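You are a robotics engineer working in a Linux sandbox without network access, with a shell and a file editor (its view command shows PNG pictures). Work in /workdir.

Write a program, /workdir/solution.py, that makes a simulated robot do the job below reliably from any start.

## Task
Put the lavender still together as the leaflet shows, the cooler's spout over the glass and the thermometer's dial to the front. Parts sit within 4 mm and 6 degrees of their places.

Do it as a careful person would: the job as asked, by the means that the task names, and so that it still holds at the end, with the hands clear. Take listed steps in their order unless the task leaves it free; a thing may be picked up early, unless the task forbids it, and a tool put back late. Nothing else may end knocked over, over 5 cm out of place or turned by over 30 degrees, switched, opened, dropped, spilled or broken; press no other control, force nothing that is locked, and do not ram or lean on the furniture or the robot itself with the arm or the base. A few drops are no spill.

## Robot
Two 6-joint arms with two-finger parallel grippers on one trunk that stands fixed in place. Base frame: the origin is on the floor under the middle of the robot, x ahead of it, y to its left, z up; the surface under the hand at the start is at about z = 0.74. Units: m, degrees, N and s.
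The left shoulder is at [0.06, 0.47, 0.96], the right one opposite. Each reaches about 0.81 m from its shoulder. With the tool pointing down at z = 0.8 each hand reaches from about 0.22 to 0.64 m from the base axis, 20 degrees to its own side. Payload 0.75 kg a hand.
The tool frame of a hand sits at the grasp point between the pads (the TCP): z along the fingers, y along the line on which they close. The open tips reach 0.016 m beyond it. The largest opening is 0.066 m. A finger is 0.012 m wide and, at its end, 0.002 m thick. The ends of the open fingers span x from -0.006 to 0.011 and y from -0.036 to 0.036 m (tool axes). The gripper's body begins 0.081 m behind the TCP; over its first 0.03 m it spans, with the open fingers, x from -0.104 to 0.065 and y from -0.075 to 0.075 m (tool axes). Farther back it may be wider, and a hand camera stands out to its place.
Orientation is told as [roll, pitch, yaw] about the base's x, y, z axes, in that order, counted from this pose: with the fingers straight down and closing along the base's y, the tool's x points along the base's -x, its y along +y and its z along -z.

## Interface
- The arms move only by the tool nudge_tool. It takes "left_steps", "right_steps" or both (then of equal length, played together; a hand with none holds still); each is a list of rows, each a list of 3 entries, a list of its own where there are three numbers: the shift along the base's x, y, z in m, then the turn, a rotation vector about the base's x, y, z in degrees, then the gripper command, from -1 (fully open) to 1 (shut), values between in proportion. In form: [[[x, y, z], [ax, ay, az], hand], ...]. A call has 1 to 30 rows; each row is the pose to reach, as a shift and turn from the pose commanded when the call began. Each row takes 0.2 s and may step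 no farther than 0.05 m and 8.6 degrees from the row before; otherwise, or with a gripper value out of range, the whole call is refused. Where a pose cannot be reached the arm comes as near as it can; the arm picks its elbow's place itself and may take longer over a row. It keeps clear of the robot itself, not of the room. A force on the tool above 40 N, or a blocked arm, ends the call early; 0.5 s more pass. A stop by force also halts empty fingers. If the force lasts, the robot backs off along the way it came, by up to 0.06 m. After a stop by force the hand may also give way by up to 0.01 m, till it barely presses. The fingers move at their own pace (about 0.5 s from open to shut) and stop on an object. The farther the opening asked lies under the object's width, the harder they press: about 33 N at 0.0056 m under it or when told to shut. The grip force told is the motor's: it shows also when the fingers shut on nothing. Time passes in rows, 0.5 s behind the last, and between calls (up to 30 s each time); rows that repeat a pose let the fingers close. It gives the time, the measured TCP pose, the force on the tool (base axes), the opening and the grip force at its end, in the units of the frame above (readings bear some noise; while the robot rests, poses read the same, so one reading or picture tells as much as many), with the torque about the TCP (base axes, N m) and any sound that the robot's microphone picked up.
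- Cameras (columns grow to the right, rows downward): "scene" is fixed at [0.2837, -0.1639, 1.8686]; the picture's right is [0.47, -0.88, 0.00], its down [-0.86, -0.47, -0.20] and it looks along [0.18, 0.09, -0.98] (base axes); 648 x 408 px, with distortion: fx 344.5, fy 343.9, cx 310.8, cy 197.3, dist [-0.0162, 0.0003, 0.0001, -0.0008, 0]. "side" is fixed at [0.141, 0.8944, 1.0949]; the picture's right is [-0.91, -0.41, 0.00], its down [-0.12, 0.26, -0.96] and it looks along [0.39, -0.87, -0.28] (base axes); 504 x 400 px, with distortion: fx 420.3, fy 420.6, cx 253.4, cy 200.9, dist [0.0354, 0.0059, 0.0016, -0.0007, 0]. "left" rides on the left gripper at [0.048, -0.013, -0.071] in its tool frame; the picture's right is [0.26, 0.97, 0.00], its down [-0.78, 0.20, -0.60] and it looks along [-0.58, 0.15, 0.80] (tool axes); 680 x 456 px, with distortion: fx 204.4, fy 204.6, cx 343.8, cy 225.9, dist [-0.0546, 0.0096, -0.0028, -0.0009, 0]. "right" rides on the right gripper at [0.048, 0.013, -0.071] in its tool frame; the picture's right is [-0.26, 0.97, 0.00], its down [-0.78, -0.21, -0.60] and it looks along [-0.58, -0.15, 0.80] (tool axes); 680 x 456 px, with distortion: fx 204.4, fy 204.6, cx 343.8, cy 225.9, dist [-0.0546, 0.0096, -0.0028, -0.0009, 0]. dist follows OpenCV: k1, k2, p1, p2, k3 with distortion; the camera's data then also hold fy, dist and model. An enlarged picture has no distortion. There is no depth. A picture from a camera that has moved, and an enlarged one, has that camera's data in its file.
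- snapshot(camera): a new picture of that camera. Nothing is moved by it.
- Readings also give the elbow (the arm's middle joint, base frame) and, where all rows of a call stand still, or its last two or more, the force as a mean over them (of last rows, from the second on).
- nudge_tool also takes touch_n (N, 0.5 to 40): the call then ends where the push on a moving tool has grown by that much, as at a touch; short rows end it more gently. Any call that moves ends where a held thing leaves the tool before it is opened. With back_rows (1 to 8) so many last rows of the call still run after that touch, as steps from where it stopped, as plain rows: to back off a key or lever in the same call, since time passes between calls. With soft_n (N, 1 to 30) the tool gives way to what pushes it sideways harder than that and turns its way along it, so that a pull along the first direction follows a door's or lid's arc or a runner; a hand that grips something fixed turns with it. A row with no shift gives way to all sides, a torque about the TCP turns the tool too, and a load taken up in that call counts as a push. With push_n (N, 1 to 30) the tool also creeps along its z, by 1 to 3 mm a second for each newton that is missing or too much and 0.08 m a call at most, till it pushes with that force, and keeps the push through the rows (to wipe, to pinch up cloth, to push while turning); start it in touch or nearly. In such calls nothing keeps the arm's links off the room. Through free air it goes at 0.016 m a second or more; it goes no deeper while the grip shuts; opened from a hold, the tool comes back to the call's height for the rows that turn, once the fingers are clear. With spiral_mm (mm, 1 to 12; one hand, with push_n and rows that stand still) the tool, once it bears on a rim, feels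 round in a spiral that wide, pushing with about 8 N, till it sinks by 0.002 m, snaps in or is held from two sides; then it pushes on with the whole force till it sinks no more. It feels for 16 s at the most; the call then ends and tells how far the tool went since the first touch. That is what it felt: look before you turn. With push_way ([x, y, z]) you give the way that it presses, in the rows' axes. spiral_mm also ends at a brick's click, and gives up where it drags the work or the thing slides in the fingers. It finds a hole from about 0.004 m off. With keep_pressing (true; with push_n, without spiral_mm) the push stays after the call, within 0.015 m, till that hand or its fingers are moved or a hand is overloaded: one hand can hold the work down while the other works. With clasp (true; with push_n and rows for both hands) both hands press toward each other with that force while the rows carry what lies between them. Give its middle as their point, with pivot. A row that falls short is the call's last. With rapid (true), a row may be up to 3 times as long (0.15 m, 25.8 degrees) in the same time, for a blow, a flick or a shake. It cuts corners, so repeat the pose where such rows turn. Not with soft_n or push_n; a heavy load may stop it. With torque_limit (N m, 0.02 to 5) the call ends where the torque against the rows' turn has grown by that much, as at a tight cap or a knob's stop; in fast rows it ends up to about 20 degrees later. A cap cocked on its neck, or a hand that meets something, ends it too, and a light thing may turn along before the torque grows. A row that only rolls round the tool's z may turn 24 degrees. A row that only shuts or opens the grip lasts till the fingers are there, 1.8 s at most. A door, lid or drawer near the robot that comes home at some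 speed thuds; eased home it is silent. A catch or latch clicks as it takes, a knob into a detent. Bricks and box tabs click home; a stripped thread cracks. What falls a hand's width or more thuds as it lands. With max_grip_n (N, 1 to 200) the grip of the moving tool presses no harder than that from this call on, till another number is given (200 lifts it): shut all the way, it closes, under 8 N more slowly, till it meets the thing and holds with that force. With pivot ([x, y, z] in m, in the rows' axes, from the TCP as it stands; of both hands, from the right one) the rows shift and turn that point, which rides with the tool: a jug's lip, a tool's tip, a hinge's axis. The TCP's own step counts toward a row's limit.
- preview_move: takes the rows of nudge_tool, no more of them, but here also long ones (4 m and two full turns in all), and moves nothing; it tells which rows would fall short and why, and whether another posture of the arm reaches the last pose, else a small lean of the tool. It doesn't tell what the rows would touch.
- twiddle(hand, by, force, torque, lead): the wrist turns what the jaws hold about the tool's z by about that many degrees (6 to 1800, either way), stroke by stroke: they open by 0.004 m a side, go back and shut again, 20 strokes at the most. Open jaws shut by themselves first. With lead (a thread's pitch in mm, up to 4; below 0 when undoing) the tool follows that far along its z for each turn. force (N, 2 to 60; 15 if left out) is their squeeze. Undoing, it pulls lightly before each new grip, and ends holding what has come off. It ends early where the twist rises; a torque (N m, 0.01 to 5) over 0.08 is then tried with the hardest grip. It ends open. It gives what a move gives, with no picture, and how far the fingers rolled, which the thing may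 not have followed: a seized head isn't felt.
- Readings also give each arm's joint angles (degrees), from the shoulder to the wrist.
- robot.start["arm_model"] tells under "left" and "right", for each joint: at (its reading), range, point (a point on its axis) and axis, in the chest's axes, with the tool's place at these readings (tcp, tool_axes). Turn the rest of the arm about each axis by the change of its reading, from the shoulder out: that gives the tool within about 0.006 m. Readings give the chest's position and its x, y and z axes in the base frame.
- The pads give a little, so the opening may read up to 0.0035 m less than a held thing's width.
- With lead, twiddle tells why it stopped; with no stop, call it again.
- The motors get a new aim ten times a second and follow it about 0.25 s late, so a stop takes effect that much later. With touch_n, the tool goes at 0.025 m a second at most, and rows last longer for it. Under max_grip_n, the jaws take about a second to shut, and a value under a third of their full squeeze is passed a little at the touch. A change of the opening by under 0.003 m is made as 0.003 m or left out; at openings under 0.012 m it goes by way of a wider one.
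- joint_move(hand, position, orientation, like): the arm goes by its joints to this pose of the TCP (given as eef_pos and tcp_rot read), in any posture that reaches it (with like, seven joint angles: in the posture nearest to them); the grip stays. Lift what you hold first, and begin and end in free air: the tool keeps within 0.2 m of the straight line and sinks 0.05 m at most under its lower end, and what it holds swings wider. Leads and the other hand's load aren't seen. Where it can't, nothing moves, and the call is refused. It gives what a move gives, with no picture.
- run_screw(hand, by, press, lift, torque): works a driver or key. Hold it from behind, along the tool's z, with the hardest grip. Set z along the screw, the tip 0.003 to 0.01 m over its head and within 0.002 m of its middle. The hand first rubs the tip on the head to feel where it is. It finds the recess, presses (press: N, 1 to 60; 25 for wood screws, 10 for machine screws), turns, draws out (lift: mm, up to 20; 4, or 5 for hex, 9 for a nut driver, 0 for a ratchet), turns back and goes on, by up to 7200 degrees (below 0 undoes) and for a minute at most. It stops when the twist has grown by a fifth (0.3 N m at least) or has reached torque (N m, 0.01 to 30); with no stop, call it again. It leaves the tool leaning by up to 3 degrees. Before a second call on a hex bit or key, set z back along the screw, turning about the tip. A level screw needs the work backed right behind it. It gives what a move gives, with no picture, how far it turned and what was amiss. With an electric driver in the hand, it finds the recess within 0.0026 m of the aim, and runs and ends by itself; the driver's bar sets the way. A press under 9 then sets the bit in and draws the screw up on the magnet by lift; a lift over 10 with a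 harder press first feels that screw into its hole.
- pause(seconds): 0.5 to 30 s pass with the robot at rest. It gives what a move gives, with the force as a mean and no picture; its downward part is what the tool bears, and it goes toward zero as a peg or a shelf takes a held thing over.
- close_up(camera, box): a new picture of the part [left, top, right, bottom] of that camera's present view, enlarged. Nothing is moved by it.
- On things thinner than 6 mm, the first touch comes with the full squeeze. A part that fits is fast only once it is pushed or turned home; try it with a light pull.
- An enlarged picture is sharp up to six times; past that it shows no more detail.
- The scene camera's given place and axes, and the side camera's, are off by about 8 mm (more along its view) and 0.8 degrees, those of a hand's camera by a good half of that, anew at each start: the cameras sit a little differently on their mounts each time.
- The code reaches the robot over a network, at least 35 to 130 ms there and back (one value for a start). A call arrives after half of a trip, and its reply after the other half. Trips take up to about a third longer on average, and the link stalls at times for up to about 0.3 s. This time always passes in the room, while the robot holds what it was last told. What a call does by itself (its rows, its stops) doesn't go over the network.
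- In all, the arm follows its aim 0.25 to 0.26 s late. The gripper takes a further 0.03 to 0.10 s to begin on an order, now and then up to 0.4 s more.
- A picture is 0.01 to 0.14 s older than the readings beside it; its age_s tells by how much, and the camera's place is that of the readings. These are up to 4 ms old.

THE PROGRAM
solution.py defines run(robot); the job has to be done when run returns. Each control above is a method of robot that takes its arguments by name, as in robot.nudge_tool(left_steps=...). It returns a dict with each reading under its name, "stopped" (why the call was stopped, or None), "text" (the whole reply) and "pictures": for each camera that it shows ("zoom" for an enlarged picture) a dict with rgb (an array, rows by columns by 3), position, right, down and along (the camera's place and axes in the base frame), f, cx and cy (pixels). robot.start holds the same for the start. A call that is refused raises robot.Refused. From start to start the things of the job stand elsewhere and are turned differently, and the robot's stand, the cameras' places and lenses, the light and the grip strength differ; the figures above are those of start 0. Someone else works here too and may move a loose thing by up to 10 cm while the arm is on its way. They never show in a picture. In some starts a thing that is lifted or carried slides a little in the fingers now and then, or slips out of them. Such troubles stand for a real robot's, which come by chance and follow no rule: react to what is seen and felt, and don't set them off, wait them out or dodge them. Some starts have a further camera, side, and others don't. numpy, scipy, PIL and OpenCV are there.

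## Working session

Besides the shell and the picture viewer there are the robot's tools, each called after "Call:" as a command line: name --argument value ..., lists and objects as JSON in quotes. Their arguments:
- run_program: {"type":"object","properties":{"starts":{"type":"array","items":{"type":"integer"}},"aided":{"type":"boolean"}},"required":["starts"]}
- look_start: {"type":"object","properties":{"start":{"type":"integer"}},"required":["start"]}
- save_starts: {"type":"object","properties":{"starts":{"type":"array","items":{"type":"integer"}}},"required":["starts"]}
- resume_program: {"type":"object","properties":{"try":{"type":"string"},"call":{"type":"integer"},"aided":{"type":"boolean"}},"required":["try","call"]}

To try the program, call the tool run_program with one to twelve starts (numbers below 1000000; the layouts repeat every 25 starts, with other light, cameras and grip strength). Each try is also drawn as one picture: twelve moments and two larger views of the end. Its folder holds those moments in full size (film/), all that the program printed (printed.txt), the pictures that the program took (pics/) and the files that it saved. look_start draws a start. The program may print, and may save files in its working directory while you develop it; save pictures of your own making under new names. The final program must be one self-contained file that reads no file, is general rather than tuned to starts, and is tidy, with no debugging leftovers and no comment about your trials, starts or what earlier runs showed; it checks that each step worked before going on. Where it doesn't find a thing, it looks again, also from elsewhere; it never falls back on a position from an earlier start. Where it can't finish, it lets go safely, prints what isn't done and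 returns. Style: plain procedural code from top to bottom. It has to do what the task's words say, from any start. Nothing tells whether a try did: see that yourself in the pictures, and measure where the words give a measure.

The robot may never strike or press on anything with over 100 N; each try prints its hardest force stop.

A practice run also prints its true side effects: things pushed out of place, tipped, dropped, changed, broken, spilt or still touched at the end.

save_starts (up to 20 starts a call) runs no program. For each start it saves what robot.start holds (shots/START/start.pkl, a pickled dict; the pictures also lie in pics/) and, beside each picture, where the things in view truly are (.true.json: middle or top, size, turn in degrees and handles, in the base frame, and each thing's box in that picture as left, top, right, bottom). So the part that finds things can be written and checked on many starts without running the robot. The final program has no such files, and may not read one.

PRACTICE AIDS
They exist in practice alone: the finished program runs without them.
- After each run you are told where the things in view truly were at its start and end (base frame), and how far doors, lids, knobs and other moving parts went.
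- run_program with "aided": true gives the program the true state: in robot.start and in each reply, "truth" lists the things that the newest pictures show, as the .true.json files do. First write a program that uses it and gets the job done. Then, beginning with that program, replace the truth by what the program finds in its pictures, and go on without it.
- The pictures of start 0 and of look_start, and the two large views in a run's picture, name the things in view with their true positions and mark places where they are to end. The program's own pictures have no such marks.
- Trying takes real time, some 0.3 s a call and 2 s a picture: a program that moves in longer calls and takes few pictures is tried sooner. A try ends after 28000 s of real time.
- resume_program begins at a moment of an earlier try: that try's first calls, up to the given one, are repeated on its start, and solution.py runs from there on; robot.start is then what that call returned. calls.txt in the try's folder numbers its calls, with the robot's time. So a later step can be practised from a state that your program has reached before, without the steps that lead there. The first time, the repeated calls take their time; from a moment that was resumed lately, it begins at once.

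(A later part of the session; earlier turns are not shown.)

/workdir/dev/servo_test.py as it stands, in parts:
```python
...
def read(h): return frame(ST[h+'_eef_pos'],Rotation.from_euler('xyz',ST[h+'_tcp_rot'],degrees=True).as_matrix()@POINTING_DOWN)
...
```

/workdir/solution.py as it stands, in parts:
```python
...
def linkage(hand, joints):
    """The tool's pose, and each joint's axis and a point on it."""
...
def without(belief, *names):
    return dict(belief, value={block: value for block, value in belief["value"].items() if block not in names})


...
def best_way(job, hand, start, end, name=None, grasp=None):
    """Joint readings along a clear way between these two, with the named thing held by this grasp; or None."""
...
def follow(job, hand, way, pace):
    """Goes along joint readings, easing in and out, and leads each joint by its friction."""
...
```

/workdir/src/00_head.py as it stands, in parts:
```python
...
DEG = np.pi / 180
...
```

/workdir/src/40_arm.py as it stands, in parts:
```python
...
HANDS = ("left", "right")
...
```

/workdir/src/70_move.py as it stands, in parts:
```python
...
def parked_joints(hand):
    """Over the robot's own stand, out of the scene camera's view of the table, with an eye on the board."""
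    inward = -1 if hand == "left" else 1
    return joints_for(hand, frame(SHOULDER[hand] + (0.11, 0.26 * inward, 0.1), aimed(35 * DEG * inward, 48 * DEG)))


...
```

```bash
cd /workdir && cat src/85_job.py src/90_run.py dev/hooks.py dev/t_plan.py dev/relook.py; cat dev/base.py
```

```text
# ---------------------------------------------------------------- the job

STAGE = frame((-0.165, -0.06, 0))
COMFORTABLE = 2.5
MOST_MOVES, MOST_MISHAPS = 45, 12
RESTING_AREAS = [(np.arange(0.4, 0.61, 0.04), side * np.arange(0.24, 0.45, 0.04)) for side in (-1, 1)] \
    + [(np.arange(0.31, 0.36, 0.02), np.arange(-0.1, 0.11, 0.04))]


def on_table(name, pose):
    return Stop(pose, None, 8, 14 if name == "rest" else 35)


def standing(job, name):
    """The stop at which a part is now."""
    pose = pose_of(job["belief"], name)
    stop = on_table(name, pose)
    if name in STEPS and STEPS[name][0] in job["done"] + ["board"] \
            and np.linalg.norm((pose - seat_of(job, name).pose)[:2, 3]) < 0.03:
        return stop._replace(clear=max(stop.clear, STEPS[name][3]))
    return stop


def best_move(job, name, goal):
    """The best move of a thing to a stop for which there is a clear way, or None."""
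    belief = job["belief"]
    for move in moves_between(job, name, standing(job, name), goal)[:15]:
        ends = [joints_to_reach(belief, move.hand, shifted(stop.pose, UP * stop.clear * MM) @ move.grasp)
                for stop in (move.start, move.goal)]
        if best_way(job, move.hand, *ends, name, move.grasp) is not None:
            return move
    return None


def resting_places(job, name):
    """Stops on free parts of the table at which a part may be put down to be taken anew."""
    room = room_without(job, name)
    yaws = frame(axes=about("z", np.arange(0, 360, 45) * DEG))
    attitudes = [] if name in ("pipe", "dial") else [frame()] if name in ROUND else list(yaws)
    if pose_of(job["belief"], name)[2, 2] < 0.9 or not attitudes:
        attitudes += [yaw @ attitude for attitude in resting_attitudes(name) if attitude[2, 2] > -0.9 for yaw in yaws]
    stops = []
    for area in RESTING_AREAS:
        spots = np.array([(x, y, TABLE) for x, y in product(*area)])
        free = room[0].query(spots + UP * 0.02)[0].clip(0, 0.12) - 0.1 * np.linalg.norm(spots - spots.mean(0), axis=1)
        poses = [shifted(attitude, spots[free.argmax()]) for attitude in attitudes]
        stops += [on_table(name, pose) for pose in poses if room[0].query(apply(pose, CLOUDS[name][::5]))[0].min() > 0.015]
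    return stops


def next_move(job, name):
    """A move to the part's seat, or else the first of the moves that get it there by way of the table."""
    direct = best_move(job, name, seat_of(job, name))
    if direct and direct.cost < COMFORTABLE:
        return direct
    stops = [standing(job, name)] + resting_places(job, name) + [seat_of(job, name)]
    hops = np.full((len(stops), len(stops)), np.inf)
    for _, _, _, alike, costs in grasp_costs(job, name, stops):
        costs = costs.reshape(len(stops), alike, -1).min(1)
        hops = np.minimum(hops, [0.8 + (row + costs).min(1) for row in costs])
    hops[0, -1] = 0.8 + direct.cost if direct else np.inf
    hops[:, 1:-1] += [5 * (stop.pose[2, 2] < 0.9) for stop in stops[1:-1]]
    to_go = np.r_[np.full(len(stops) - 1, np.inf), 0]
    for _ in range(3):
        to_go[1:] = np.minimum(to_go, (hops + to_go).min(1))[1:]
    total = hops[0] + to_go
    moves = (best_move(job, name, stops[k]) for k in np.argsort(total)[:6] if np.isfinite(total[k]))
    return next((move for move in moves if move), None)


def carry_out(job, name, move):
    if move is None:
        raise Mishap(f"there is no way to move the {name}")
    if take(job, name, move):
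        put(job, name, move, move.goal)


def rest_is_at(job, pose):
    return np.abs(pose_of(job["belief"], "rest") - pose)[:3, 3].max() < 0.02


def advance(job, name):
    """Makes the next move that brings a part nearer to its seat."""
    stage = pose_of(job["belief"], "board") @ STAGE
    if name == "dial" and name in job["on rest"] and not rest_is_at(job, stage):
        move = best_move(job, "rest", on_table("rest", stage))
        if move:
            job["rest's place"] = move.start.pose if "rest" not in job["touched"] else job["rest's place"]
            return carry_out(job, "rest", move)
    if not is_seated(job, name):
        carry_out(job, name, next_move(job, name))
    if is_seated(job, name):
        job["done"].append(name)


def free_hands(job):
    """After a mishap, puts back what a hand holds and takes both hands out of the way."""
    for hand in HANDS:
        if job["held"][hand]:
            try:
                put(job, job["held"][hand], job["move"], job["move"].start)
            except Mishap:
                if job["held"][hand]:
                    set_down(job, hand)
        elif not is_parked(job, hand):
            let_go(job, hand, max(job["opening"][hand], min(job["belief"]["width"][hand] + 0.02, FULL_OPENING)))
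        park(job, hand)


def work_left(job):
    """The parts that are not yet seated, and the pipe rest while it is out of its place."""
    astray = "rest" in job["touched"] and ("rest" in missing(job) or not rest_is_at(job, job["rest's place"]))
    return [name for name in STEPS if name not in job["done"]] + ["rest"] * astray


def work(job):
    """Goes on with the job from wherever it stands, till it is done or something goes wrong."""
    if not job["command"]:
        for hand in HANDS:
            jump(job, hand, parked_joints(hand))
        search(job, overview(job))
        for hand in HANDS[::-1]:
            get_to_know(job, hand)
    free_hands(job)
    take_stock(job)
    while work_left(job) and job["moves"] < MOST_MOVES:
        name = work_left(job)[0]
        job["moves"] += 1
        if name == "rest":
            carry_out(job, name, best_move(job, name, on_table(name, job["rest's place"])))
        else:
            advance(job, name)
        take_stock(job)
    free_hands(job)


def run(robot):
    lenses = robot.start["pictures"]
    job = {"robot": robot, "lenses": lenses, "colours": {}, "belief": first_belief(lenses), "leaflet": 0.7,
           "command": {}, "trim": dict.fromkeys(HANDS, np.zeros(6)), "load": dict.fromkeys(HANDS, 0),
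           "opening": dict.fromkeys(HANDS, FULL_OPENING), "held": dict.fromkeys(HANDS),
           "on rest": list(ON_REST), "touched": set(), "done": [], "moves": 0}
    take_in(job, robot.start)
    for attempt in range(MOST_MISHAPS + 2):
        try:
            (work if attempt < MOST_MISHAPS else free_hands)(job)
            break
        except (Mishap, robot.Refused) as mishap:
            print("Mishap:", mishap)
    print("Not in place: " + ", ".join(work_left(job)) if work_left(job) else "The still is put together.")


# ======== dev hooks
import time as _time, pickle as _pickle, builtins as _bi
_LOG=open('log.txt','w')
def _p(*a,**k): _bi.print(*a,file=_LOG,flush=True)
np.set_printoptions(suppress=True, precision=1, linewidth=200)
_TN={'spirit burner':'burner','stove ring':'stove','still pot':'pot','still column':'column','lavender sieve':'sieve','onion dome':'dome','catch glass':'glass','cooler pedestal':'pedestal','cooler bucket':'bucket','cooling coil':'coil','swan neck pipe':'pipe','dial thermometer':'dial','pipe rest':'rest'}
_D={'calls':0,'pics':0,'truth':{},'looks':[],'job':None,'t0':_time.time(),'servo':[],'reply':None}
class _Robot:
    def __init__(s,r): s._r=r;s.start=r.start;s.Refused=r.Refused
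    def __getattr__(s,k):
        f=getattr(s._r,k)
        def g(**a):
            r=f(**a);_D['calls']+=1
            if r.get('pictures'): _D['pics']+=1
            elif 't' in r: _D['reply']=r
            for t in r.get('truth') or []: _D['truth'][_TN.get(t['name'],t['name'])]=dict(t,call=_D['calls'])
            if r.get('stopped'): _p('   STOPPED',k,r['stopped'],'|',r['text'][:80].replace('\n',' '))
            return r
        return g
def _wrap(name,after=None,before=None):
    f=globals()[name]
    def g(*a,**k):
        s=before(*a,**k) if before else None
        r=f(*a,**k)
        if after: after(r,s,*a,**k)
        return r
    globals()[name]=g
def _head(tag):
    def b(job,*a,**k):
        _D['job']=job
        _p('[%d %.0fs] %s'%(_D['calls'],_time.time()-_D['t0'],tag),*[x for x in a if isinstance(x,str)])
        if tag=='take':
            n,x=a;f=lambda t:'az%d t%d r%d'%(np.arctan2(t[1,2],t[0,2])/DEG,np.arccos(-t[2,2])/DEG,np.arcsin(t[2,1])/DEG)
            _p('   plan',x.hand,'%.1f'%x.cost,f(x.start.pose@x.grasp),'->',f(x.goal.pose@x.grasp),x.goal.support,x.goal.pose[:3,3]/MM)
        if tag in('take','put'): _D['name']=a[0]
    return b
def _vs_truth(job,n):
    t=_D['truth'].get(n);p=pose_of(job['belief'],n)
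    s='%s at %s tilt %.1f yaw %.0f'%(n,(p[:3,3]-(0,0,TABLE))/MM,np.arccos(min(1,p[2,2]))/DEG,yaw_of(p)/DEG)
    if t and t['call']==_D['calls']:
        c=apply(p,np.array({'bucket':(-10.5,0,42.5),'pipe':(0,-85,80),'dial':(0,0,48.4),'rest':(0,-67.5,50)}.get(n,(0,0,CLOUDS[n][:,2].max()/2/MM)))*MM)
        s+=' | est-true %s foot %.0f tilt %s yaw %s'%((c-t['centre'])/MM,(t['foot_top_z'][0]-TABLE)/MM,t['tilt'],t['yaw']+90)
    return s
def _look_b(job,camera,*a,**k): return job['belief']
def _look_a(r,b0,job,camera,*a,**k):
    P,fits=r;n=_D.get('name');b=job['belief']
    s='   look%d %s '%(_D['pics'],camera)+' '.join('%s%d:%d'%(m[:3],v[0],v[1]*100) for m,v in fits.items())
    if camera in HANDS: s+=' | tool %s'%((pose_of(b,camera+' tool')-pose_of(b0,camera+' tool'))[:3,3]/MM)
    if n in b['value']:
        if n in job['held'].values() and n in b0['value']:
            d=b['value'][n]@inverse(b0['value'][n]);s+=' inhand %s %s'%((apply(d,PAD)-PAD)/MM,turn_of(d[:3,:3])/DEG)
        s+='\n       '+_vs_truth(job,n)
    _p(s,flush=True)
    _D['looks'].append((_D['pics'],{k:v for k,v in P.items() if k not in('rgb','smooth','table','maps')},dict(b0,cov=b0['cov'].astype('f')),dict(b,cov=None),dict(job['held']),n,dict(_D['truth'])))
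def _settle_b(job,hand,goal,points,*a,**k): return _D['calls'],miss_of(job,hand,goal,points)
def _settle_a(r,s,job,hand,goal,points,*a,**k):
    m=miss_of(job,hand,goal,points)
    _p('   settle %d: %.1f,%.1f -> %.1f,%.1f'%(_D['calls']-s[0],s[1][0]/MM,s[1][1]/MM,m[0]/MM,m[1]/MM),'' if r else 'FAIL','trim',np.round(job['trim'][hand]/DEG,2).tolist())
def _glide_a(r,s,job,hand,goal,*a,**k):
    _p('   glide miss',(pose_of(job['belief'],hand+' tool')-goal)[:3,3]/MM,'F',_D['reply'][hand+'_contact_force'])
def _play_a(r,s,job,hand,commands,**k):
    _D['servo'].append((hand,job['held'][hand],np.array(commands)[-4:],job['belief']['joints'][hand],_D['reply'][hand+'_contact_force'],_D['calls']))
def _open_a(r,s,job,hand,o,**k): _p('   opening %.1f -> %.1f force %s'%(o/MM,job['belief']['width'][hand]/MM,_D['reply'][hand+'_gripper_force']))
def _find_a(r,s,job,n,*a,**k): _p('   find',n,r,_vs_truth(job,n) if r else '')
for _n in ('take_stock','get_to_know','take','put','free_hands','set_down','search_with_hands','go_to_see','resting_places','forget'): _wrap(_n,before=_head(_n))
_wrap('look',_look_a,_look_b);_wrap('settle',_settle_a,_settle_b);_wrap('glide',_glide_a);_wrap('set_opening',_open_a);_wrap('play',_play_a);_wrap('find',_find_a)
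_wrap('lower',lambda r,s,*a:_p('   lower',r));_wrap('is_seated',lambda r,s,job,n:_p('   seated',n,r,(inverse(seat_of(job,n).pose)@pose_of(job['belief'],n))[:3,3]/MM))
class Mishap(Exception):
    def __init__(s,m): super().__init__(m);_p('   MISHAP',_D['calls'],m)
_run=run
def run(robot):
    try: _run(_Robot(robot))
    except Exception:
        import traceback;_p(traceback.format_exc());print(traceback.format_exc()[-400:])
    print('END',_D['calls'],'calls',_D['pics'],'pics %.0fs cpu %.0fs'%(_time.time()-_D['t0'],_time.process_time()))
    _pickle.dump({'looks':_D['looks'],'servo':_D['servo'],'tints':{c:colour_cast(p) for c,p in robot.start['pictures'].items()}},open('log.pkl','wb'))
exec(open('dev/t_fit.py').read().split("if __name__")[0])
B=frame([.5124,0,TABLE])
def f(job,h,a): return 'az%4d t%3d r%3d q%s'%(np.arctan2(a[1,2],a[0,2])/DEG,np.arccos(-a[2,2])/DEG,np.arcsin(a[2,1])/DEG,np.round(joints_to_reach(job['belief'],h,a)/DEG).astype(int))
def make_job(s):
    st,T=shot(s);b=set_arms(truth_belief(first_belief(st['pictures']),T),st);b=with_riders(b,['pipe','dial'])
    far=max(apply(T[n],CLOUDS[n])[:,0].max() for n in T if T[n][1,3]>0)
    return {'belief':b,'leaflet':max(.7,far+.02),'held':{h:None for h in HANDS},'opening':{h:.04 for h in HANDS},'done':[],'on rest':['pipe','dial']},T
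def show(job,s,n,m,quiet=False):
    if m is None: print(s,n,'NONE');return False
    if not quiet or m.cost>float(os.environ.get("C",3.3)) or not m.goal.support: print(s,'%-8s'%n,m.hand[0],'%.1f'%m.cost,f(job,m.hand,m.start.pose@m.grasp),'->',f(job,m.hand,m.goal.pose@m.grasp),m.goal.support or (m.goal.pose[:3,3]/MM).round(),'up %.1f yaw %.0f'%(m.goal.pose[2,2],yaw_of(m.goal.pose)/DEG),flush=True)
    job['belief']=with_frame(job['belief'],n,m.goal.pose,np.zeros(6));return True
if __name__=='__main__':
  for s in [int(a) for a in sys.argv[1:]]:
    job,T=make_job(s)
    for n in STEPS:
        if n=='dial': show(job,s,'rest',best_move(job,'rest',on_table('rest',B@STAGE)))
        for k in range(4):
            if is_seated(job,n) or not show(job,s,n,next_move(job,n),k==0): break
        job['done'].append(n)
    show(job,s,'rest',best_move(job,'rest',on_table('rest',T['rest'])))
exec(open('/workdir/dev/base.py').read())
def load_looks(run):
    L=pickle.load(open(f'/workdir/runs/{run}/log.pkl','rb'));fs=sorted(f for f in glob.glob(f'/workdir/runs/{run}/pics/*.png') if not os.path.basename(f).startswith('000_'))
    tabs={};out={}
    for k,P,b0,b,held,n,truth in L['looks']: out[k]=dict(meta=P,b0=dict(b0,cov=b0['cov'].astype(float)),b=dict(b,cov=b0['cov'].astype(float)),held=held,name=n,truth=truth,file=fs[k-1],tint=L['tints'][P['camera']])
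    return out
_T={}
def pic_of(l):
    key=tuple(l['tint'])
    if key not in _T: _T[key]=colour_table(l['tint'])
    return prepare(dict(l['meta'],rgb=cv2.imread(l['file'])[...,::-1].copy()),_T[key])
def overlay(l,b=None,names=None,focus=None,size=(680,456),raw=False):
    P=pic_of(l);b=b or l['b'];lines=expected_lines(b,P,names or things_in(b),3)
    s=1;im=None
    if focus:
        u=lines['pixel'][lines['name']==focus];c=(u.min(0)+u.max(0))/2;h=max(np.ptp(u,axis=0)/size)*.75*np.array(size);s=size[0]/h[0]/2
        im=draw(P,None if raw else lines,s);x,y=((c-h)*s).astype(int)
        im=cv2.warpAffine(im,np.float32([[1,0,-x],[0,1,-y]]),size)
    return im if im is not None else draw(P,None if raw else lines)
if __name__=='__main__':
    L=load_looks(sys.argv[1]);focus=sys.argv[2] if sys.argv[2]!='-' else None
    sheet([overlay(L[int(k.rstrip('r'))],focus=focus,raw=k.endswith('r')) for k in sys.argv[3:]],2,'/workdir/v/a.png')
import os;os.environ["OPENBLAS_NUM_THREADS"]="1"
import pickle,glob,json,time,sys
for f in sorted(glob.glob('/workdir/src/[0-8]*.py')): exec(compile(open(f).read(),f,'exec'))
np.set_printoptions(suppress=True, precision=2, linewidth=200)
TN={'spirit burner':'burner','stove ring':'stove','still pot':'pot','still column':'column','lavender sieve':'sieve','onion dome':'dome','catch glass':'glass','cooler pedestal':'pedestal','cooler bucket':'bucket','cooling coil':'coil','swan neck pipe':'pipe','dial thermometer':'dial'}
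def true_poses(truth):
    out={}
    for n,t in truth.items():
        if n not in TN: continue
        k=TN[n];R=about('z',(t['yaw']+90)*DEG)
        off={'bucket':(10.5,0,0),'pipe':(0,85,0)}.get(k,(0,0,0))
        p=np.array(t['centre'])+R@np.array(off)*MM;p[2]=TABLE
        out[k]=frame(p,R)
    if 'pipe' in out: out['rest']=out['pipe'].copy()
    return out
def draw(P,lines,scale=1,extra=None):
    im=cv2.resize(P['rgb'][...,::-1],None,fx=scale,fy=scale,interpolation=cv2.INTER_CUBIC).copy()
    if lines is not None:
        for i,u in enumerate((lines['pixel']+0.5)*scale-0.5):
            col=(0,255,0) if extra is None or extra[i] else (255,0,255)
            cv2.circle(im,(int(round(u[0]*16)),int(round(u[1]*16))),12,col,-1,cv2.LINE_AA,4)
    return im
def sheet(ims,cols,path,size=None):
    if size: ims=[cv2.resize(i,size,interpolation=cv2.INTER_AREA) for i in ims]
    h=max(i.shape[0] for i in ims);w=max(i.shape[1] for i in ims)
    ims=[cv2.copyMakeBorder(i,0,h-i.shape[0],0,w-i.shape[1],0) for i in ims]
    ims+=[ims[0]*0]*(-len(ims)%cols)
    cv2.imwrite(path,np.vstack([np.hstack(ims[i:i+cols]) for i in range(0,len(ims),cols)]))
R0=np.diag([-1.,1,-1])
def read_tool(st,h): return frame(st[h+'_eef_pos'],Rotation.from_euler('xyz',st[h+'_tcp_rot'],degrees=True).as_matrix()@R0)
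def warp(P,cam,c,u,v,w,h,s):
    a=(np.arange(w)-w/2)/s/1000;b=(h/2-np.arange(h))/s/1000
    X=np.array(c)+a[None,:,None]*np.array(u)+b[:,None,None]*np.array(v)
    U=project(P,apply(inverse(cam),X)).astype('f')
    return cv2.remap(P['rgb'][...,::-1],U[...,0],U[...,1],cv2.INTER_CUBIC)
def grid(im,s,step=10,c=(0,0),lab=2):
    h,w=im.shape[:2];o=im.copy();G=[(k,int(round(w/2+(k*step-c[0])*s)),int(round(h/2-(k*step-c[1])*s))) for k in range(-60,61)]
    for k,x,y in G: cv2.line(o,(x,0),(x,h),(255,255,0),1);cv2.line(o,(0,y),(w,y),(255,255,0),1)
    o=cv2.addWeighted(o,0.25,im,0.75,0)
    for k,x,y in G:
        if k%lab==0: cv2.putText(o,str(k*step),(x-8,12),0,0.4,(0,0,255),1);cv2.putText(o,str(k*step),(0,y+4),0,0.4,(0,0,255),1)
    return o
def shot(s):
    st=pickle.load(open(f'/workdir/shots/{s}/start.pkl','rb'));tr={}
    for f in glob.glob(f'/workdir/shots/{s}/pics/*.true.json'):
        for t in json.load(open(f))['things']: tr[t['name']]=t
    return st,true_poses(tr)
```

```bash
cd /workdir && grep -n "MISHAP\|STOPPED\|^\[" runs/017_start22/log.txt | tail -50; tail -60 runs/017_start22/calls.txt | cut -c1-260 | head -40; cat runs/017_start22/printed.txt | head -30
```

```text
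18:[44 91s] resting_places burner
19:[44 94s] take burner
36:[54 117s] put burner
58:[70 154s] take_stock
59:[71 155s] forget pot
61:[75 163s] search_with_hands
63:[75 165s] take glass
80:[85 186s] put glass
102:[97 216s] take_stock
104:[98 218s] take stove
122:[110 243s] put stove
143:[125 282s] take_stock
145:[126 284s] take pedestal
163:[137 311s] put pedestal
184:[151 346s] take_stock
186:[152 348s] take pot
203:[162 375s] put pot
225:[174 409s] take_stock
227:[175 410s] take bucket
244:[187 441s] put bucket
266:[204 481s] take_stock
268:[205 484s] take column
286:[216 512s] put column
308:[230 546s] take_stock
310:[231 548s] take coil
327:[242 576s] put coil
349:[261 627s] take_stock
351:[262 628s] resting_places sieve
352:[262 633s] take sieve
369:[273 659s] put sieve
391:[286 692s] take_stock
393:[287 693s] take sieve
411:[302 723s] put sieve
412:   STOPPED nudge_tool stopped in row 7 (left hand): the held thing left the tool; the commanded pose is now the measured one | t: 548.8 left_eef_pos: [0.3226, -0.0145, 0.8918] left_tcp_rot: [-4.6, -35.2, -92
413:[304 730s] forget sieve
414:   MISHAP 304 the sieve slipped out of the fingers
415:[304 730s] free_hands
419:[308 737s] take_stock
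420:[309 738s] free_hands
422:[310 740s] free_hands
424:[311 741s] free_hands
426:[312 743s] free_hands
428:[313 744s] free_hands
430:[314 745s] free_hands
432:[315 747s] free_hands
434:[316 748s] free_hands
436:[317 749s] free_hands
438:[318 751s] free_hands
440:[319 752s] free_hands
442:[320 754s] free_hands
262 470.4 s snapshot
263 478.3 s nudge_tool
264 482.1 s nudge_tool
265 482.1 s snapshot
266 484.9 s nudge_tool
267 484.9 s snapshot
268 487.9 s nudge_tool
269 489.0 s nudge_tool
270 489.1 s snapshot
271 491.4 s nudge_tool
272 494.2 s nudge_tool
273 494.2 s snapshot
274 498.9 s nudge_tool
275 502.8 s nudge_tool
276 502.9 s snapshot
277 505.1 s nudge_tool
278 505.2 s snapshot
279 508.2 s nudge_tool
280 508.3 s snapshot
281 511.1 s nudge_tool
282 512.3 s nudge_tool
283 512.3 s snapshot
284 514.6 s nudge_tool
285 518.0 s nudge_tool
286 518.0 s snapshot
287 518.4 s snapshot
288 523.5 s nudge_tool
289 525.2 s nudge_tool
290 530.0 s nudge_tool
291 530.0 s snapshot
292 532.9 s nudge_tool
293 534.0 s nudge_tool
294 534.1 s snapshot
295 537.1 s nudge_tool
296 538.3 s nudge_tool
297 539.4 s nudge_tool
298 539.5 s snapshot
299 541.2 s nudge_tool
300 543.0 s nudge_tool
301 545.7 s nudge_tool
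Mishap: the sieve slipped out of the fingers
Mishap: row 1 steps farther than a row can; nothing moved
Mishap: row 1 steps farther than a row can; nothing moved
Mishap: row 1 steps farther than a row can; nothing moved
Mishap: row 1 steps farther than a row can; nothing moved
Mishap: row 1 steps farther than a row can; nothing moved
Mishap: row 1 steps farther than a row can; nothing moved
Mishap: row 1 steps farther than a row can; nothing moved
Mishap: row 1 steps farther than a row can; nothing moved
Mishap: row 1 steps farther than a row can; nothing moved
Mishap: row 1 steps farther than a row can; nothing moved
Mishap: row 1 steps farther than a row can; nothing moved
Mishap: row 1 steps farther than a row can; nothing moved
Mishap: row 1 steps farther than a row can; nothing moved
Not in place: sieve, dome, pipe, dial
END 321 calls 130 pics 755s cpu 77s
```

```bash
cd /workdir && grep -n "MISHAP\|STOPPED\|^\[\|plan" runs/017_start8/log.txt | head -120
```

```text
13:[25 50s] get_to_know right
14:[34 72s] get_to_know left
15:[43 93s] free_hands
16:[43 93s] take_stock
18:[44 95s] resting_places burner
19:[44 97s] take burner
20:   plan left 3.1 az-20 t24 r0 -> az-40 t25 r0 board [531.3  73.6 756. ]
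36:[59 126s] put burner
58:[74 159s] take_stock
60:[75 161s] take glass
61:   plan right 0.7 az19 t15 r0 -> az29 t15 r0 board [468.2 -96.  755.9]
77:[86 187s] put glass
99:[99 218s] take_stock
101:[100 220s] take stove
102:   plan left 0.9 az-31 t15 r0 -> az-20 t15 r0 board [532.   73.6 756. ]
119:[112 246s] put stove
141:[124 282s] take_stock
143:[125 284s] take pedestal
144:   plan right 0.6 az40 t19 r0 -> az39 t20 r0 board [531.2 -96.4 755.9]
161:[136 310s] put pedestal
183:[149 339s] take_stock
185:[150 341s] take pot
186:   plan left 1.6 az88 t34 r0 -> az9 t35 r0 stove [532.5  73.1 806.7]
202:[161 371s] put pot
223:[174 408s] take_stock
225:[175 409s] take bucket
226:   plan right 0.8 az80 t20 r0 -> az59 t20 r0 pedestal [530.6 -96.4 825. ]
242:[186 437s] put bucket
264:[199 469s] take_stock
266:[200 471s] take column
267:   plan left 0.7 az-49 t24 r0 -> az-40 t25 r0 pot [532.7  73.7 886.2]
284:[212 499s] put column
306:[223 531s] take_stock
308:[224 533s] take coil
309:   plan right 1.9 az-25 t34 r0 -> az9 t35 r0 bucket [530.9 -96.  835.4]
313:[227 543s] take_stock
315:[228 545s] take coil
316:   plan right 1.7 az72 t50 r0 -> az89 t50 r0 bucket [530.9 -96.  835.4]
329:   STOPPED nudge_tool stopped in row 10 (right hand): the held thing left the tool; the commanded pose is now the measured one | t: 427.9 left_eef_pos: [0.1703, 0.2101, 1.0612] left_tcp_rot: [-0.2, -48.3, -35.
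330:[237 566s] forget coil
331:   MISHAP 237 the coil slipped out of the fingers
332:[237 566s] free_hands
336:[242 578s] take_stock
338:[248 598s] go_to_see
342:[255 632s] search_with_hands
344:[255 633s] resting_places coil
345:[255 642s] take coil
346:   plan left 6.0 az-114 t38 r-7 -> az-140 t54 r0 None [310. -20. 740.]
351:[259 658s] forget coil
352:   MISHAP 259 the coil is not where it should be
353:[259 658s] free_hands
357:[264 670s] take_stock
359:[270 691s] go_to_see
363:[277 723s] search_with_hands
365:[277 723s] resting_places coil
366:[277 732s] take coil
367:   plan left 3.5 az-117 t34 r-3 -> az64 t59 r0 None [520. 400. 740.]
372:[281 747s] forget coil
373:   MISHAP 281 the coil is not where it should be
374:[281 747s] free_hands
378:[286 760s] take_stock
380:[292 778s] go_to_see
384:[299 811s] search_with_hands
386:[299 811s] resting_places coil
387:[299 819s] take coil
388:   plan right 2.0 az-82 t45 r6 -> az114 t45 r0 None [310.  20. 740.]
406:[317 856s] put coil
428:[332 895s] take_stock
430:[333 896s] take coil
431:   plan right 1.1 az15 t35 r0 -> az59 t35 r0 bucket [528.5 -97.1 835.3]
447:[342 917s] put coil
468:[359 958s] take_stock
470:[360 960s] resting_places sieve
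471:[360 963s] take sieve
472:   plan right 0.9 az39 t15 r0 -> az49 t14 r0 None [310.  20. 740.]
488:[369 985s] put sieve
510:[383 1021s] take_stock
512:[384 1022s] take sieve
513:   plan left 1.6 az-109 t34 r0 -> az-60 t35 r0 column [531.2  71.8 895.1]
530:[395 1049s] put sieve
562:[414 1095s] take_stock
564:[415 1096s] take dome
565:   plan left 1.0 az-80 t40 r0 -> az-60 t40 r0 column [531.4  71.8 928.1]
581:[424 1116s] put dome
615:[446 1188s] take_stock
617:[447 1189s] resting_places pipe
618:[447 1202s] take pipe
619:   plan right 3.0 az41 t56 r50 -> az36 t56 r50 dome [532.   72.6 914.5]
636:[461 1244s] put pipe
658:[475 1293s] take_stock
659:[476 1295s] take rest
660:   plan right 5.2 az14 t54 r0 -> az9 t55 r0 None [346.  -71.2 739.9]
676:[486 1319s] put rest
697:[499 1363s] take_stock
699:[500 1365s] resting_places dial
700:[500 1464s] take dial
701:   plan left 3.3 az-90 t59 r0 -> az-90 t60 r0 pipe [ 532.3   71.6 1008.2]
718:[514 1509s] put dial
748:[532 1560s] take_stock
749:[533 1563s] take rest
750:   plan right 5.0 az9 t54 r0 -> az14 t54 r0 None [ 734.8 -192.5  739.9]
767:[545 1586s] put rest
788:[561 1620s] take_stock
789:[562 1621s] free_hands
```

```bash
cd /workdir && sed -n 408,425p runs/017_start22/log.txt | cut -c1-330; tail -22 runs/017_start22/calls.txt; sed -n 308,405p runs/017_start8/log.txt | cut -c1-250
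```

```text
   glide miss [-0.5  0.1 -1.3] F [2.4, -3.1, -2.1]
   look129 left boa103:47 res5:88 gla107:58 ped37:33 buc140:73 coi5:83 pip1:74 sie143:63 | tool [-0.1  0.   0.2] inhand [-0.4 -0.  -0.2] [ 0.  -0.2 -0. ]
       sieve at [308.3 -20.8  34. ] tilt 0.8 yaw 10 | est-true [ 3.5 -1.4 -0.2] foot 34 tilt 1 yaw 0.0
[302 723s] put sieve
   STOPPED nudge_tool stopped in row 7 (left hand): the held thing left the tool; the commanded pose is now the measured one | t: 548.8 left_eef_pos: [0.3226, -0.0145, 0.8918] left_tcp_rot: [-4.6, -35.2, -92
[304 730s] forget sieve
   MISHAP 304 the sieve slipped out of the fingers
[304 730s] free_hands
   opening 20.0 -> 19.9 force 0.0
   glide miss [-1.  -0.3 -2.1] F [3.5, -3.5, -1.5]
   opening 66.0 -> 66.0 force 0.0
[308 737s] take_stock
[309 738s] free_hands
   opening 66.0 -> 66.0 force 0.1
[310 740s] free_hands
   opening 66.0 -> 66.0 force 0.1
[311 741s] free_hands
   opening 66.0 -> 66.0 force 0.0
300 543.0 s nudge_tool
301 545.7 s nudge_tool
302 545.8 s snapshot
303 548.8 s nudge_tool
304 553.1 s joint_move
305 554.8 s nudge_tool
306 558.2 s nudge_tool
307 560.2 s nudge_tool
308 562.1 s nudge_tool
309 562.2 s snapshot
310 563.9 s nudge_tool
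311 565.6 s nudge_tool
312 567.2 s nudge_tool
313 568.8 s nudge_tool
314 570.5 s nudge_tool
315 572.1 s nudge_tool
316 573.7 s nudge_tool
317 575.3 s nudge_tool
318 576.9 s nudge_tool
319 578.5 s nudge_tool
320 580.2 s nudge_tool
321 581.8 s nudge_tool
[224 533s] take coil
   plan right 1.9 az-25 t34 r0 -> az9 t35 r0 bucket [530.9 -96.  835.4]
   look103 right boa98:81 res44:88 sie42:64 dia37:61 coi119:78 | tool [ 0.5 -0.   0. ]
       coil at [ 364.6 -384.6   -0. ] tilt 0.0 yaw -35 | est-true [-0.4 -9.6  0.5] foot 0 tilt 0 yaw -26.0
   seated coil False [-164.5 -289.8  -95. ]
[227 543s] take_stock
   seated coil False [-164.5 -289.8  -95. ]
[228 545s] take coil
   plan right 1.7 az72 t50 r0 -> az89 t50 r0 bucket [530.9 -96.  835.4]
   look105 right boa70:56 res1:89 gla18:35 ped8:54 coi92:80 | tool [-0.1  0.1  0. ]
       coil at [ 364.5 -385.3    0. ] tilt 0.3 yaw -14 | est-true [ -0.4 -10.    0.5] foot 0 tilt 0 yaw -26.0
   glide miss [-0.6 -0.4  0.4] F [-3.3, 1.1, 0.6]
   settle 0: 0.7,0.4 -> 0.7,0.4  trim [0.0, 0.0, 0.0, 0.0, 0.0, 0.0]
   look106 right boa37:60 gla10:21 coi100:77 | tool [-0.2 -0.  -0.1]
       coil at [ 364.4 -385.4    0.2] tilt 0.3 yaw -13 | est-true [ -0.5 -10.1   0.7] foot 0 tilt 0 yaw -26.0
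   glide miss [0.3 0.  0.3] F [-0.2, -0.9, 0.2]
   settle 0: 0.3,0.3 -> 0.3,0.3  trim [0.0, 0.0, 0.0, 0.0, 0.0, 0.0]
   look107 right boa8:89 coi117:79 | tool [-0.2 -0.  -0.2]
       coil at [ 364.3 -385.3    0.4] tilt 0.2 yaw -13 | est-true [ -0.6 -10.2   0.9] foot 0 tilt 0 yaw -26.0
   settle 0: 0.3,-0.2 -> 0.3,-0.2  trim [0.0, 0.0, 0.0, 0.0, 0.0, 0.0]
   opening 0.0 -> 21.6 force 32.7
   STOPPED nudge_tool stopped in row 10 (right hand): the held thing left the tool; the commanded pose is now the measured one | t: 427.9 left_eef_pos: [0.1703, 0.2101, 1.0612] left_tcp_rot: [-0.2, -48.3, -35.
[237 566s] forget coil
   MISHAP 237 the coil slipped out of the fingers
[237 566s] free_hands
   opening 20.0 -> 19.9 force 0.1
   glide miss [-0.1  0.3 -0.8] F [1.5, 0.3, -2.4]
   opening 66.0 -> 65.7 force 0.1
[242 578s] take_stock
   find coil True coil at [ 347.2 -354.6   27.8] tilt 90.3 yaw -28 | est-true [ -3.2 -10.8  -0.5] foot -10 tilt 90 yaw -75.0
[248 598s] go_to_see
   look114 right boa82:56 res15:88 gla38:48 sto36:66 ped17:58 pot22:75 buc61:62 col23:63 coi151:59 sie61:57 dom25:76 pip7:74 dia17:47 | tool [ 0.3 -0.3  0.2]
       coil at [ 347.2 -354.7   27.5] tilt 90.3 yaw -29 | est-true [ -3.2 -10.9  -0.8] foot -10 tilt 90 yaw -75.0
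   find coil True coil at [511.7 272.9  25.3] tilt 93.1 yaw -172 | est-true [204.4 609.1  -5.5] foot -10 tilt 90 yaw -75.0
[255 632s] search_with_hands
   seated coil False [-21.2 369.8 -70.2]
[255 633s] resting_places coil
[255 642s] take coil
   plan left 6.0 az-114 t38 r-7 -> az-140 t54 r0 None [310. -20. 740.]
   look119 left dom22:86 coi239:1 | tool [ 0.1 -0.   0.1]
       coil at [511.7 272.9  25.3] tilt 93.1 yaw -172 | est-true [204.4 609.1  -5.5] foot -10 tilt 90 yaw -75.0
   look120 left dom20:86 coi226:1 | tool [0.1 0.2 0. ]
       coil at [511.7 272.9  25.3] tilt 93.1 yaw -172 | est-true [204.5 609.1  -5.5] foot -10 tilt 90 yaw -75.0
[259 658s] forget coil
   MISHAP 259 the coil is not where it should be
[259 658s] free_hands
   opening 62.0 -> 61.9 force 0.1
   glide miss [-1.4 -1.3 -6.3] F [13.7, 0.5, -2.6]
   opening 66.0 -> 65.9 force 0.0
[264 670s] take_stock
   find coil True coil at [ 346.2 -355.    28.2] tilt 90.4 yaw -34 | est-true [ -4.1 -11.2  -0.2] foot -10 tilt 90 yaw -75.0
[270 691s] go_to_see
   look127 right boa82:55 res16:88 gla38:51 sto34:63 ped15:59 pot24:74 buc61:63 col24:63 coi137:62 sie60:58 dom25:78 pip7:75 dia16:47 | tool [-0.1 -0.2 -0.1]
       coil at [ 346.3 -355.2   27.3] tilt 90.3 yaw -34 | est-true [ -4.  -11.4  -1. ] foot -10 tilt 90 yaw -75.0
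   find coil True coil at [503.8 255.5  29. ] tilt 94.5 yaw 34 | est-true [195.2 592.5  -3.1] foot -10 tilt 90 yaw -75.0
[277 723s] search_with_hands
   seated coil False [-28.5 352.6 -66.4]
[277 723s] resting_places coil
[277 732s] take coil
   plan left 3.5 az-117 t34 r-3 -> az64 t59 r0 None [520. 400. 740.]
   look132 left dom25:86 coi175:2 | tool [0.1 0.1 0.4]
       coil at [503.8 255.5  29. ] tilt 94.5 yaw 34 | est-true [195.2 592.5  -3.1] foot -10 tilt 90 yaw -75.0
   look133 left dom22:86 coi176:2 | tool [0.1 0.1 0.2]
       coil at [503.8 255.5  29. ] tilt 94.5 yaw 34 | est-true [195.2 592.4  -3.1] foot -10 tilt 90 yaw -75.0
[281 747s] forget coil
   MISHAP 281 the coil is not where it should be
[281 747s] free_hands
   opening 62.0 -> 61.9 force 0.2
   glide miss [-1.6 -1.1 -8.2] F [14.4, 0.1, -2.3]
   opening 66.0 -> 65.9 force 0.1
[286 760s] take_stock
   find coil True coil at [ 345.8 -354.9   28.5] tilt 90.5 yaw -49 | est-true [ -4.4 -11.1   0.1] foot -10 tilt 90 yaw -75.0
[292 778s] go_to_see
   look140 right boa78:58 res16:88 gla38:47 sto35:63 ped15:64 pot23:72 buc62:62 col24:59 coi139:61 sie61:58 dom25:77 pip7:66 dia16:46 | tool [0.1 0.  0.1]
       coil at [ 346.  -355.1   27.4] tilt 90.4 yaw -48 | est-true [ -4.2 -11.3  -0.9] foot -10 tilt 90 yaw -75.0
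   find coil False 
[299 811s] search_with_hands
   seated coil False [-179.8 -259.5  -67.5]
[299 811s] resting_places coil
[299 819s] take coil
   plan right 2.0 az-82 t45 r6 -> az114 t45 r0 None [310.  20. 740.]
   look145 right boa58:81 res1:89 ped16:73 sie15:49 coi208:58 | tool [-0.   0.   0.2]
       coil at [ 346.1 -355.4   27.7] tilt 90.5 yaw -48 | est-true [ -4.3 -11.6  -0.7] foot -10 tilt 90 yaw -75.0
   glide miss [-0.6 -1.3 -0.9] F [-0.8, -1.6, -1.0]
   settle 0: 1.5,-0.9 -> 1.5,-0.9  trim [0.0, 0.0, 0.0, 0.0, 0.0, 0.0]
   look146 right boa29:63 ped4:1 sie6:47 coi254:58 | tool [-0.   0.1  0. ]
       coil at [ 346.  -355.4   27.9] tilt 90.6 yaw -48 | est-true [ -4.4 -11.6  -0.7] foot -10 tilt 90 yaw -75.0
   glide miss [-0.7 -1.4 -0.8] F [-1.8, -2.9, 1.0]
   settle 3: 1.6,-0.8 -> 0.7,-1.6  trim [0.07, -0.23, -0.05, -0.01, -0.03, -0.01]
   look147 right boa18:87 coi254:57 | tool [ 0.  -0.2 -0.1]
       coil at [ 345.7 -355.3   27.8] tilt 90.4 yaw -48 | est-true [ -4.6 -11.5  -0.6] foot -10 tilt 90 yaw -75.0
   settle 4: 1.0,-1.9 -> 0.6,-0.2  trim [0.05, -0.52, -0.16, 0.08, 0.09, -0.06]
   opening 0.0 -> 21.8 force 33.0
   glide miss [-0.6 -1.3 -0.6] F [-0.2, 1.2, -4.0]
   look148 right boa60:64 ped13:13 sie13:47 coi142:34 | tool [-0.  -0.1  0.2] inhand [-0.4 -1.   5.3] [ -1.6 -19.2  -1.6]
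       coil at [ 341.1 -356.3   27.5] tilt 71.6 yaw -48 | est-true [ -3.3 -16.5  -2. ] foot -10 tilt 65 yaw -64.0
   look149 right boa61:63 ped14:15 sie12:47 coi144:82 | tool [-0.1  0.1  0.1] inhand [ 2.5  0.4 -5.8] [ 0.2 -5.7 -1. ]
       coil at [ 339.5 -350.1   24.1] tilt 65.9 yaw -48 | est-true [ -4.3 -12.1  -0.4] foot -10 tilt 65 yaw -64.0
```

```bash
cd /workdir && python3 -c "
import pickle,numpy as np
np.set_printoptions(suppress=True, precision=1, linewidth=200)
L=pickle.load(open('runs/017_start22/log.pkl','rb'))
for h,held,cmd,j,F,c in L['servo'][-22:]: print(c,h,held,np.degrees(cmd[-1]),np.degrees(j),F)
for k,P,b0,b,held,n,truth in L['looks'][-2:]: print({h:np.degrees(b['joints'][h]) for h in b['joints']})
exec(open('dev/base.py').read())
print([parked_joints(h)/DEG for h in HANDS])
"; ls runs/017_start22/ runs/017_start22/film
```

```text
295 left None [-54.1  38.   91.1 -49.8  34.3  80.8] [-54.1  39.1  91.4 -49.4  34.1  80.2] [1.1, -1.5, -0.4]
296 left None [-54.1  38.   91.2 -49.9  34.4  81. ] [-54.   39.1  91.7 -49.8  34.4  81. ] [-1.2, 2.1, -0.7]
297 left None [-54.1  38.   91.1 -49.9  34.3  80.9] [-54.1  39.1  91.4 -49.6  34.3  81. ] [3.3, -3.0, -0.7]
299 left None [-54.   37.8  91.5 -50.8  34.2  81.7] [-54.1  39.1  91.7 -50.   34.   81.2] [2.8, -3.5, -2.5]
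300 left None [-54.   37.8  91.5 -50.8  34.2  81.7] [-54.1  39.1  91.7 -50.5  34.3  81.5] [0.3, -0.7, 0.0]
301 left sieve [-54.   33.7  91.  -46.2  37.3  75.9] [-54.1  35.2  91.2 -45.7  37.6  75.7] [2.4, -3.1, -2.1]
305 left None [-52.6  28.2  87.5 -38.7  43.9  65.2] [-52.7  30.1  87.8 -38.6  43.9  65.3] [5.6, -6.8, -3.3]
306 left None [-52.   24.3  85.  -34.9  49.9  60.3] [-52.2  25.6  85.4 -34.6  49.9  60. ] [3.5, -3.5, -1.5]
307 left None [-93.8 -35.1 133.2  46.9  60.9 -75.1] [-68.9   1.8 111.8  -5.1  27.    5. ] [3.6, -8.2, 0.7]
308 left None [-93.8 -35.1 133.2  46.9  60.9 -75.1] [-68.9   1.7 111.9  -4.7  27.2   4.6] [1.0, -4.4, -3.5]
310 left None [-93.8 -35.1 133.2  46.9  60.9 -75.1] [-68.9   1.7 111.9  -5.   27.3   4.9] [1.9, -5.0, -2.5]
311 left None [-93.8 -35.1 133.2  46.9  60.9 -75.1] [-68.9   1.7 111.9  -5.   27.3   4.9] [1.3, -4.8, -2.7]
312 left None [-93.8 -35.1 133.2  46.9  60.9 -75.1] [-68.8   1.6 111.8  -5.1  27.3   5. ] [1.2, -4.1, -2.1]
313 left None [-93.8 -35.1 133.2  46.9  60.9 -75.1] [-68.8   1.6 111.8  -5.   27.4   5. ] [0.9, -3.5, -2.5]
314 left None [-93.8 -35.1 133.2  46.9  60.9 -75.1] [-68.8   1.5 111.9  -5.1  27.2   5. ] [0.5, -3.7, -2.3]
315 left None [-93.8 -35.1 133.2  46.9  60.9 -75.1] [-68.9   1.5 111.9  -5.   27.3   4.9] [0.6, -2.4, -2.4]
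316 left None [-93.8 -35.1 133.2  46.9  60.9 -75.1] [-68.9   1.5 111.9  -5.   27.3   4.9] [1.5, -3.8, -1.7]
317 left None [-93.8 -35.1 133.2  46.9  60.9 -75.1] [-68.9   1.5 111.9  -5.   27.3   4.9] [0.6, -3.2, -2.0]
318 left None [-93.8 -35.1 133.2  46.9  60.9 -75.1] [-68.9   1.5 111.9  -5.   27.3   4.9] [1.9, -3.9, -1.1]
319 left None [-93.8 -35.1 133.2  46.9  60.9 -75.1] [-68.9   1.4 111.9  -5.   27.4   5. ] [1.2, -3.6, -0.5]
320 left None [-93.8 -35.1 133.2  46.9  60.9 -75.1] [-68.9   1.4 111.9  -4.5  27.2   4.6] [2.0, -4.3, -0.3]
321 left None [-93.8 -35.1 133.2  46.9  60.9 -75.1] [-68.9   1.4 111.9  -4.5  27.2   4.6] [2.6, -3.9, -0.3]
{'left': array([-54.1,  39.1,  91.4, -49.6,  34.3,  81. ]), 'right': array([ 93.7, -34.8, 133.5, -46.4,  61. ,  75.2])}
{'left': array([-54.1,  35.2,  91.2, -45.7,  37.6,  75.7]), 'right': array([ 93.7, -34.8, 133.5, -46.4,  61. ,  75.2])}
[array([-93.78, -34.6 , 133.69,  46.65,  60.92, -75.08]), array([ 93.78, -34.6 , 133.69, -46.65,  60.92,  75.08])]
runs/017_start22/:
calls.txt
film
film.png
log.pkl
log.txt
pics
printed.txt
solution.py

runs/017_start22/film:
00_0s.png
01_23s.png
02_64s.png
03_95s.png
04_117s.png
05_165s.png
06_211s.png
07_280s.png
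08_348s.png
09_412s.png
10_546s.png
11_582s.png
```

```bash
cd /workdir && cat > dev/dbg22.py <<'E'
exec(open('dev/relook.py').read().split("if __name__")[0])
L=pickle.load(open('runs/017_start22/log.pkl','rb'))
b=L['looks'][-1][3];b=without(b,'sieve')
S={c:(cmd,j) for h,held,cmd,j,F,c in L['servo']}
b['joints']['left']=S[306][1]
job={'belief':b,'leaflet':.75,'held':{h:None for h in HANDS},'opening':{h:.02 for h in HANDS},'load':{h:0 for h in HANDS},'trim':{h:np.zeros(6) for h in HANDS},'command':{'left':S[306][0][-1]}}
way=best_way(job,'left',S[306][1],parked_joints('left'))
for q in way: print(q/DEG, linkage('left',q)[0][:3,3])
class R:
    def nudge_tool(s,**k):
        pickle.dump(k,open('dev/rows22.pkl','wb'));print(len(k['left_steps']));raise SystemExit
job['robot']=R()
follow(job,'left',way,.038)
E
python3 dev/dbg22.py; python3 -c "
import pickle;k=pickle.load(open('dev/rows22.pkl','rb'))
open('solution.py','w').write('''
K=%r
def run(robot):
    print(robot.start['text'][:700])
    print(robot.preview_move(**K)['text'])
    print(robot.nudge_tool(**K)['text'][:1500])
'''%k)"
```

```text
[-52.16  25.58  85.44 -34.62  49.93  60.01] [ 0.32 -0.01  0.93]
[-52.26  25.44  85.63 -34.58  49.74  59.82] [ 0.32 -0.01  0.93]
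[-52.56  25.01  86.18 -34.47  49.16  59.25] [ 0.32 -0.01  0.93]
[-53.06  24.31  87.09 -34.26  48.22  58.28] [ 0.32 -0.01  0.94]
[-53.75  23.35  88.34 -33.92  46.92  56.9 ] [ 0.31 -0.01  0.94]
[-54.62  22.14  89.88 -33.42  45.31  55.07] [ 0.3  -0.01  0.94]
[-55.67  20.68  91.7  -32.69  43.43  52.74] [ 0.3  -0.01  0.94]
[-56.89  19.01  93.74 -31.64  41.31  49.86] [ 0.29 -0.01  0.95]
[-58.26  17.13  95.98 -30.17  39.03  46.34] [ 0.28 -0.01  0.95]
[-59.77  15.07  98.37 -28.16  36.65  42.06] [ 0.27 -0.    0.95]
[-61.41  12.84 100.87 -25.43  34.27  36.9 ] [ 0.26 -0.    0.96]
[-63.16  10.45 103.44 -21.81  32.    30.71] [0.25 0.   0.96]
[-65.     7.93 106.05 -17.15  29.96  23.35] [0.24 0.01 0.97]
[-66.92   5.3  108.65 -11.34  28.32  14.77] [0.23 0.02 0.98]
[-68.9    2.57 111.22  -4.49  27.23   5.09] [0.22 0.03 0.98]
[-70.92  -0.24 113.73   3.09  26.83  -5.32] [0.22 0.04 0.99]
[-72.95  -3.1  116.14  10.83  27.2  -15.86] [0.21 0.05 0.99]
[-74.99  -6.   118.44  18.11  28.34 -25.9 ] [0.2  0.06 1.  ]
[-77.01  -8.91 120.6   24.48  30.15 -34.93] [0.19 0.07 1.01]
[-78.99 -11.8  122.6   29.75  32.5  -42.73] [0.19 0.09 1.01]
[-80.91 -14.65 124.43  33.93  35.24 -49.3 ] [0.18 0.1  1.02]
[-82.75 -17.42 126.09  37.17  38.22 -54.74] [0.18 0.11 1.02]
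[-84.51 -20.08 127.57  39.64  41.32 -59.22] [0.18 0.13 1.03]
[-86.15 -22.6  128.86  41.51  44.44 -62.89] [0.18 0.14 1.04]
[-87.66 -24.95 129.98  42.93  47.47 -65.89] [0.17 0.15 1.04]
[-89.04 -27.1  130.93  44.    50.33 -68.32] [0.17 0.17 1.04]
[-90.26 -29.02 131.71  44.81  52.95 -70.29] [0.17 0.18 1.05]
[-91.31 -30.68 132.35  45.43  55.28 -71.85] [0.17 0.19 1.05]
[-92.19 -32.07 132.85  45.9   57.25 -73.06] [0.17 0.2  1.05]
[-92.88 -33.17 133.23  46.24  58.83 -73.96] [0.17 0.2  1.06]
[-93.38 -33.96 133.49  46.47  59.99 -74.59] [0.17 0.21 1.06]
[-93.68 -34.44 133.64  46.61  60.69 -74.96] [0.17 0.21 1.06]
[-93.78 -34.6  133.69  46.65  60.92 -75.08] [0.17 0.21 1.06]
19
```

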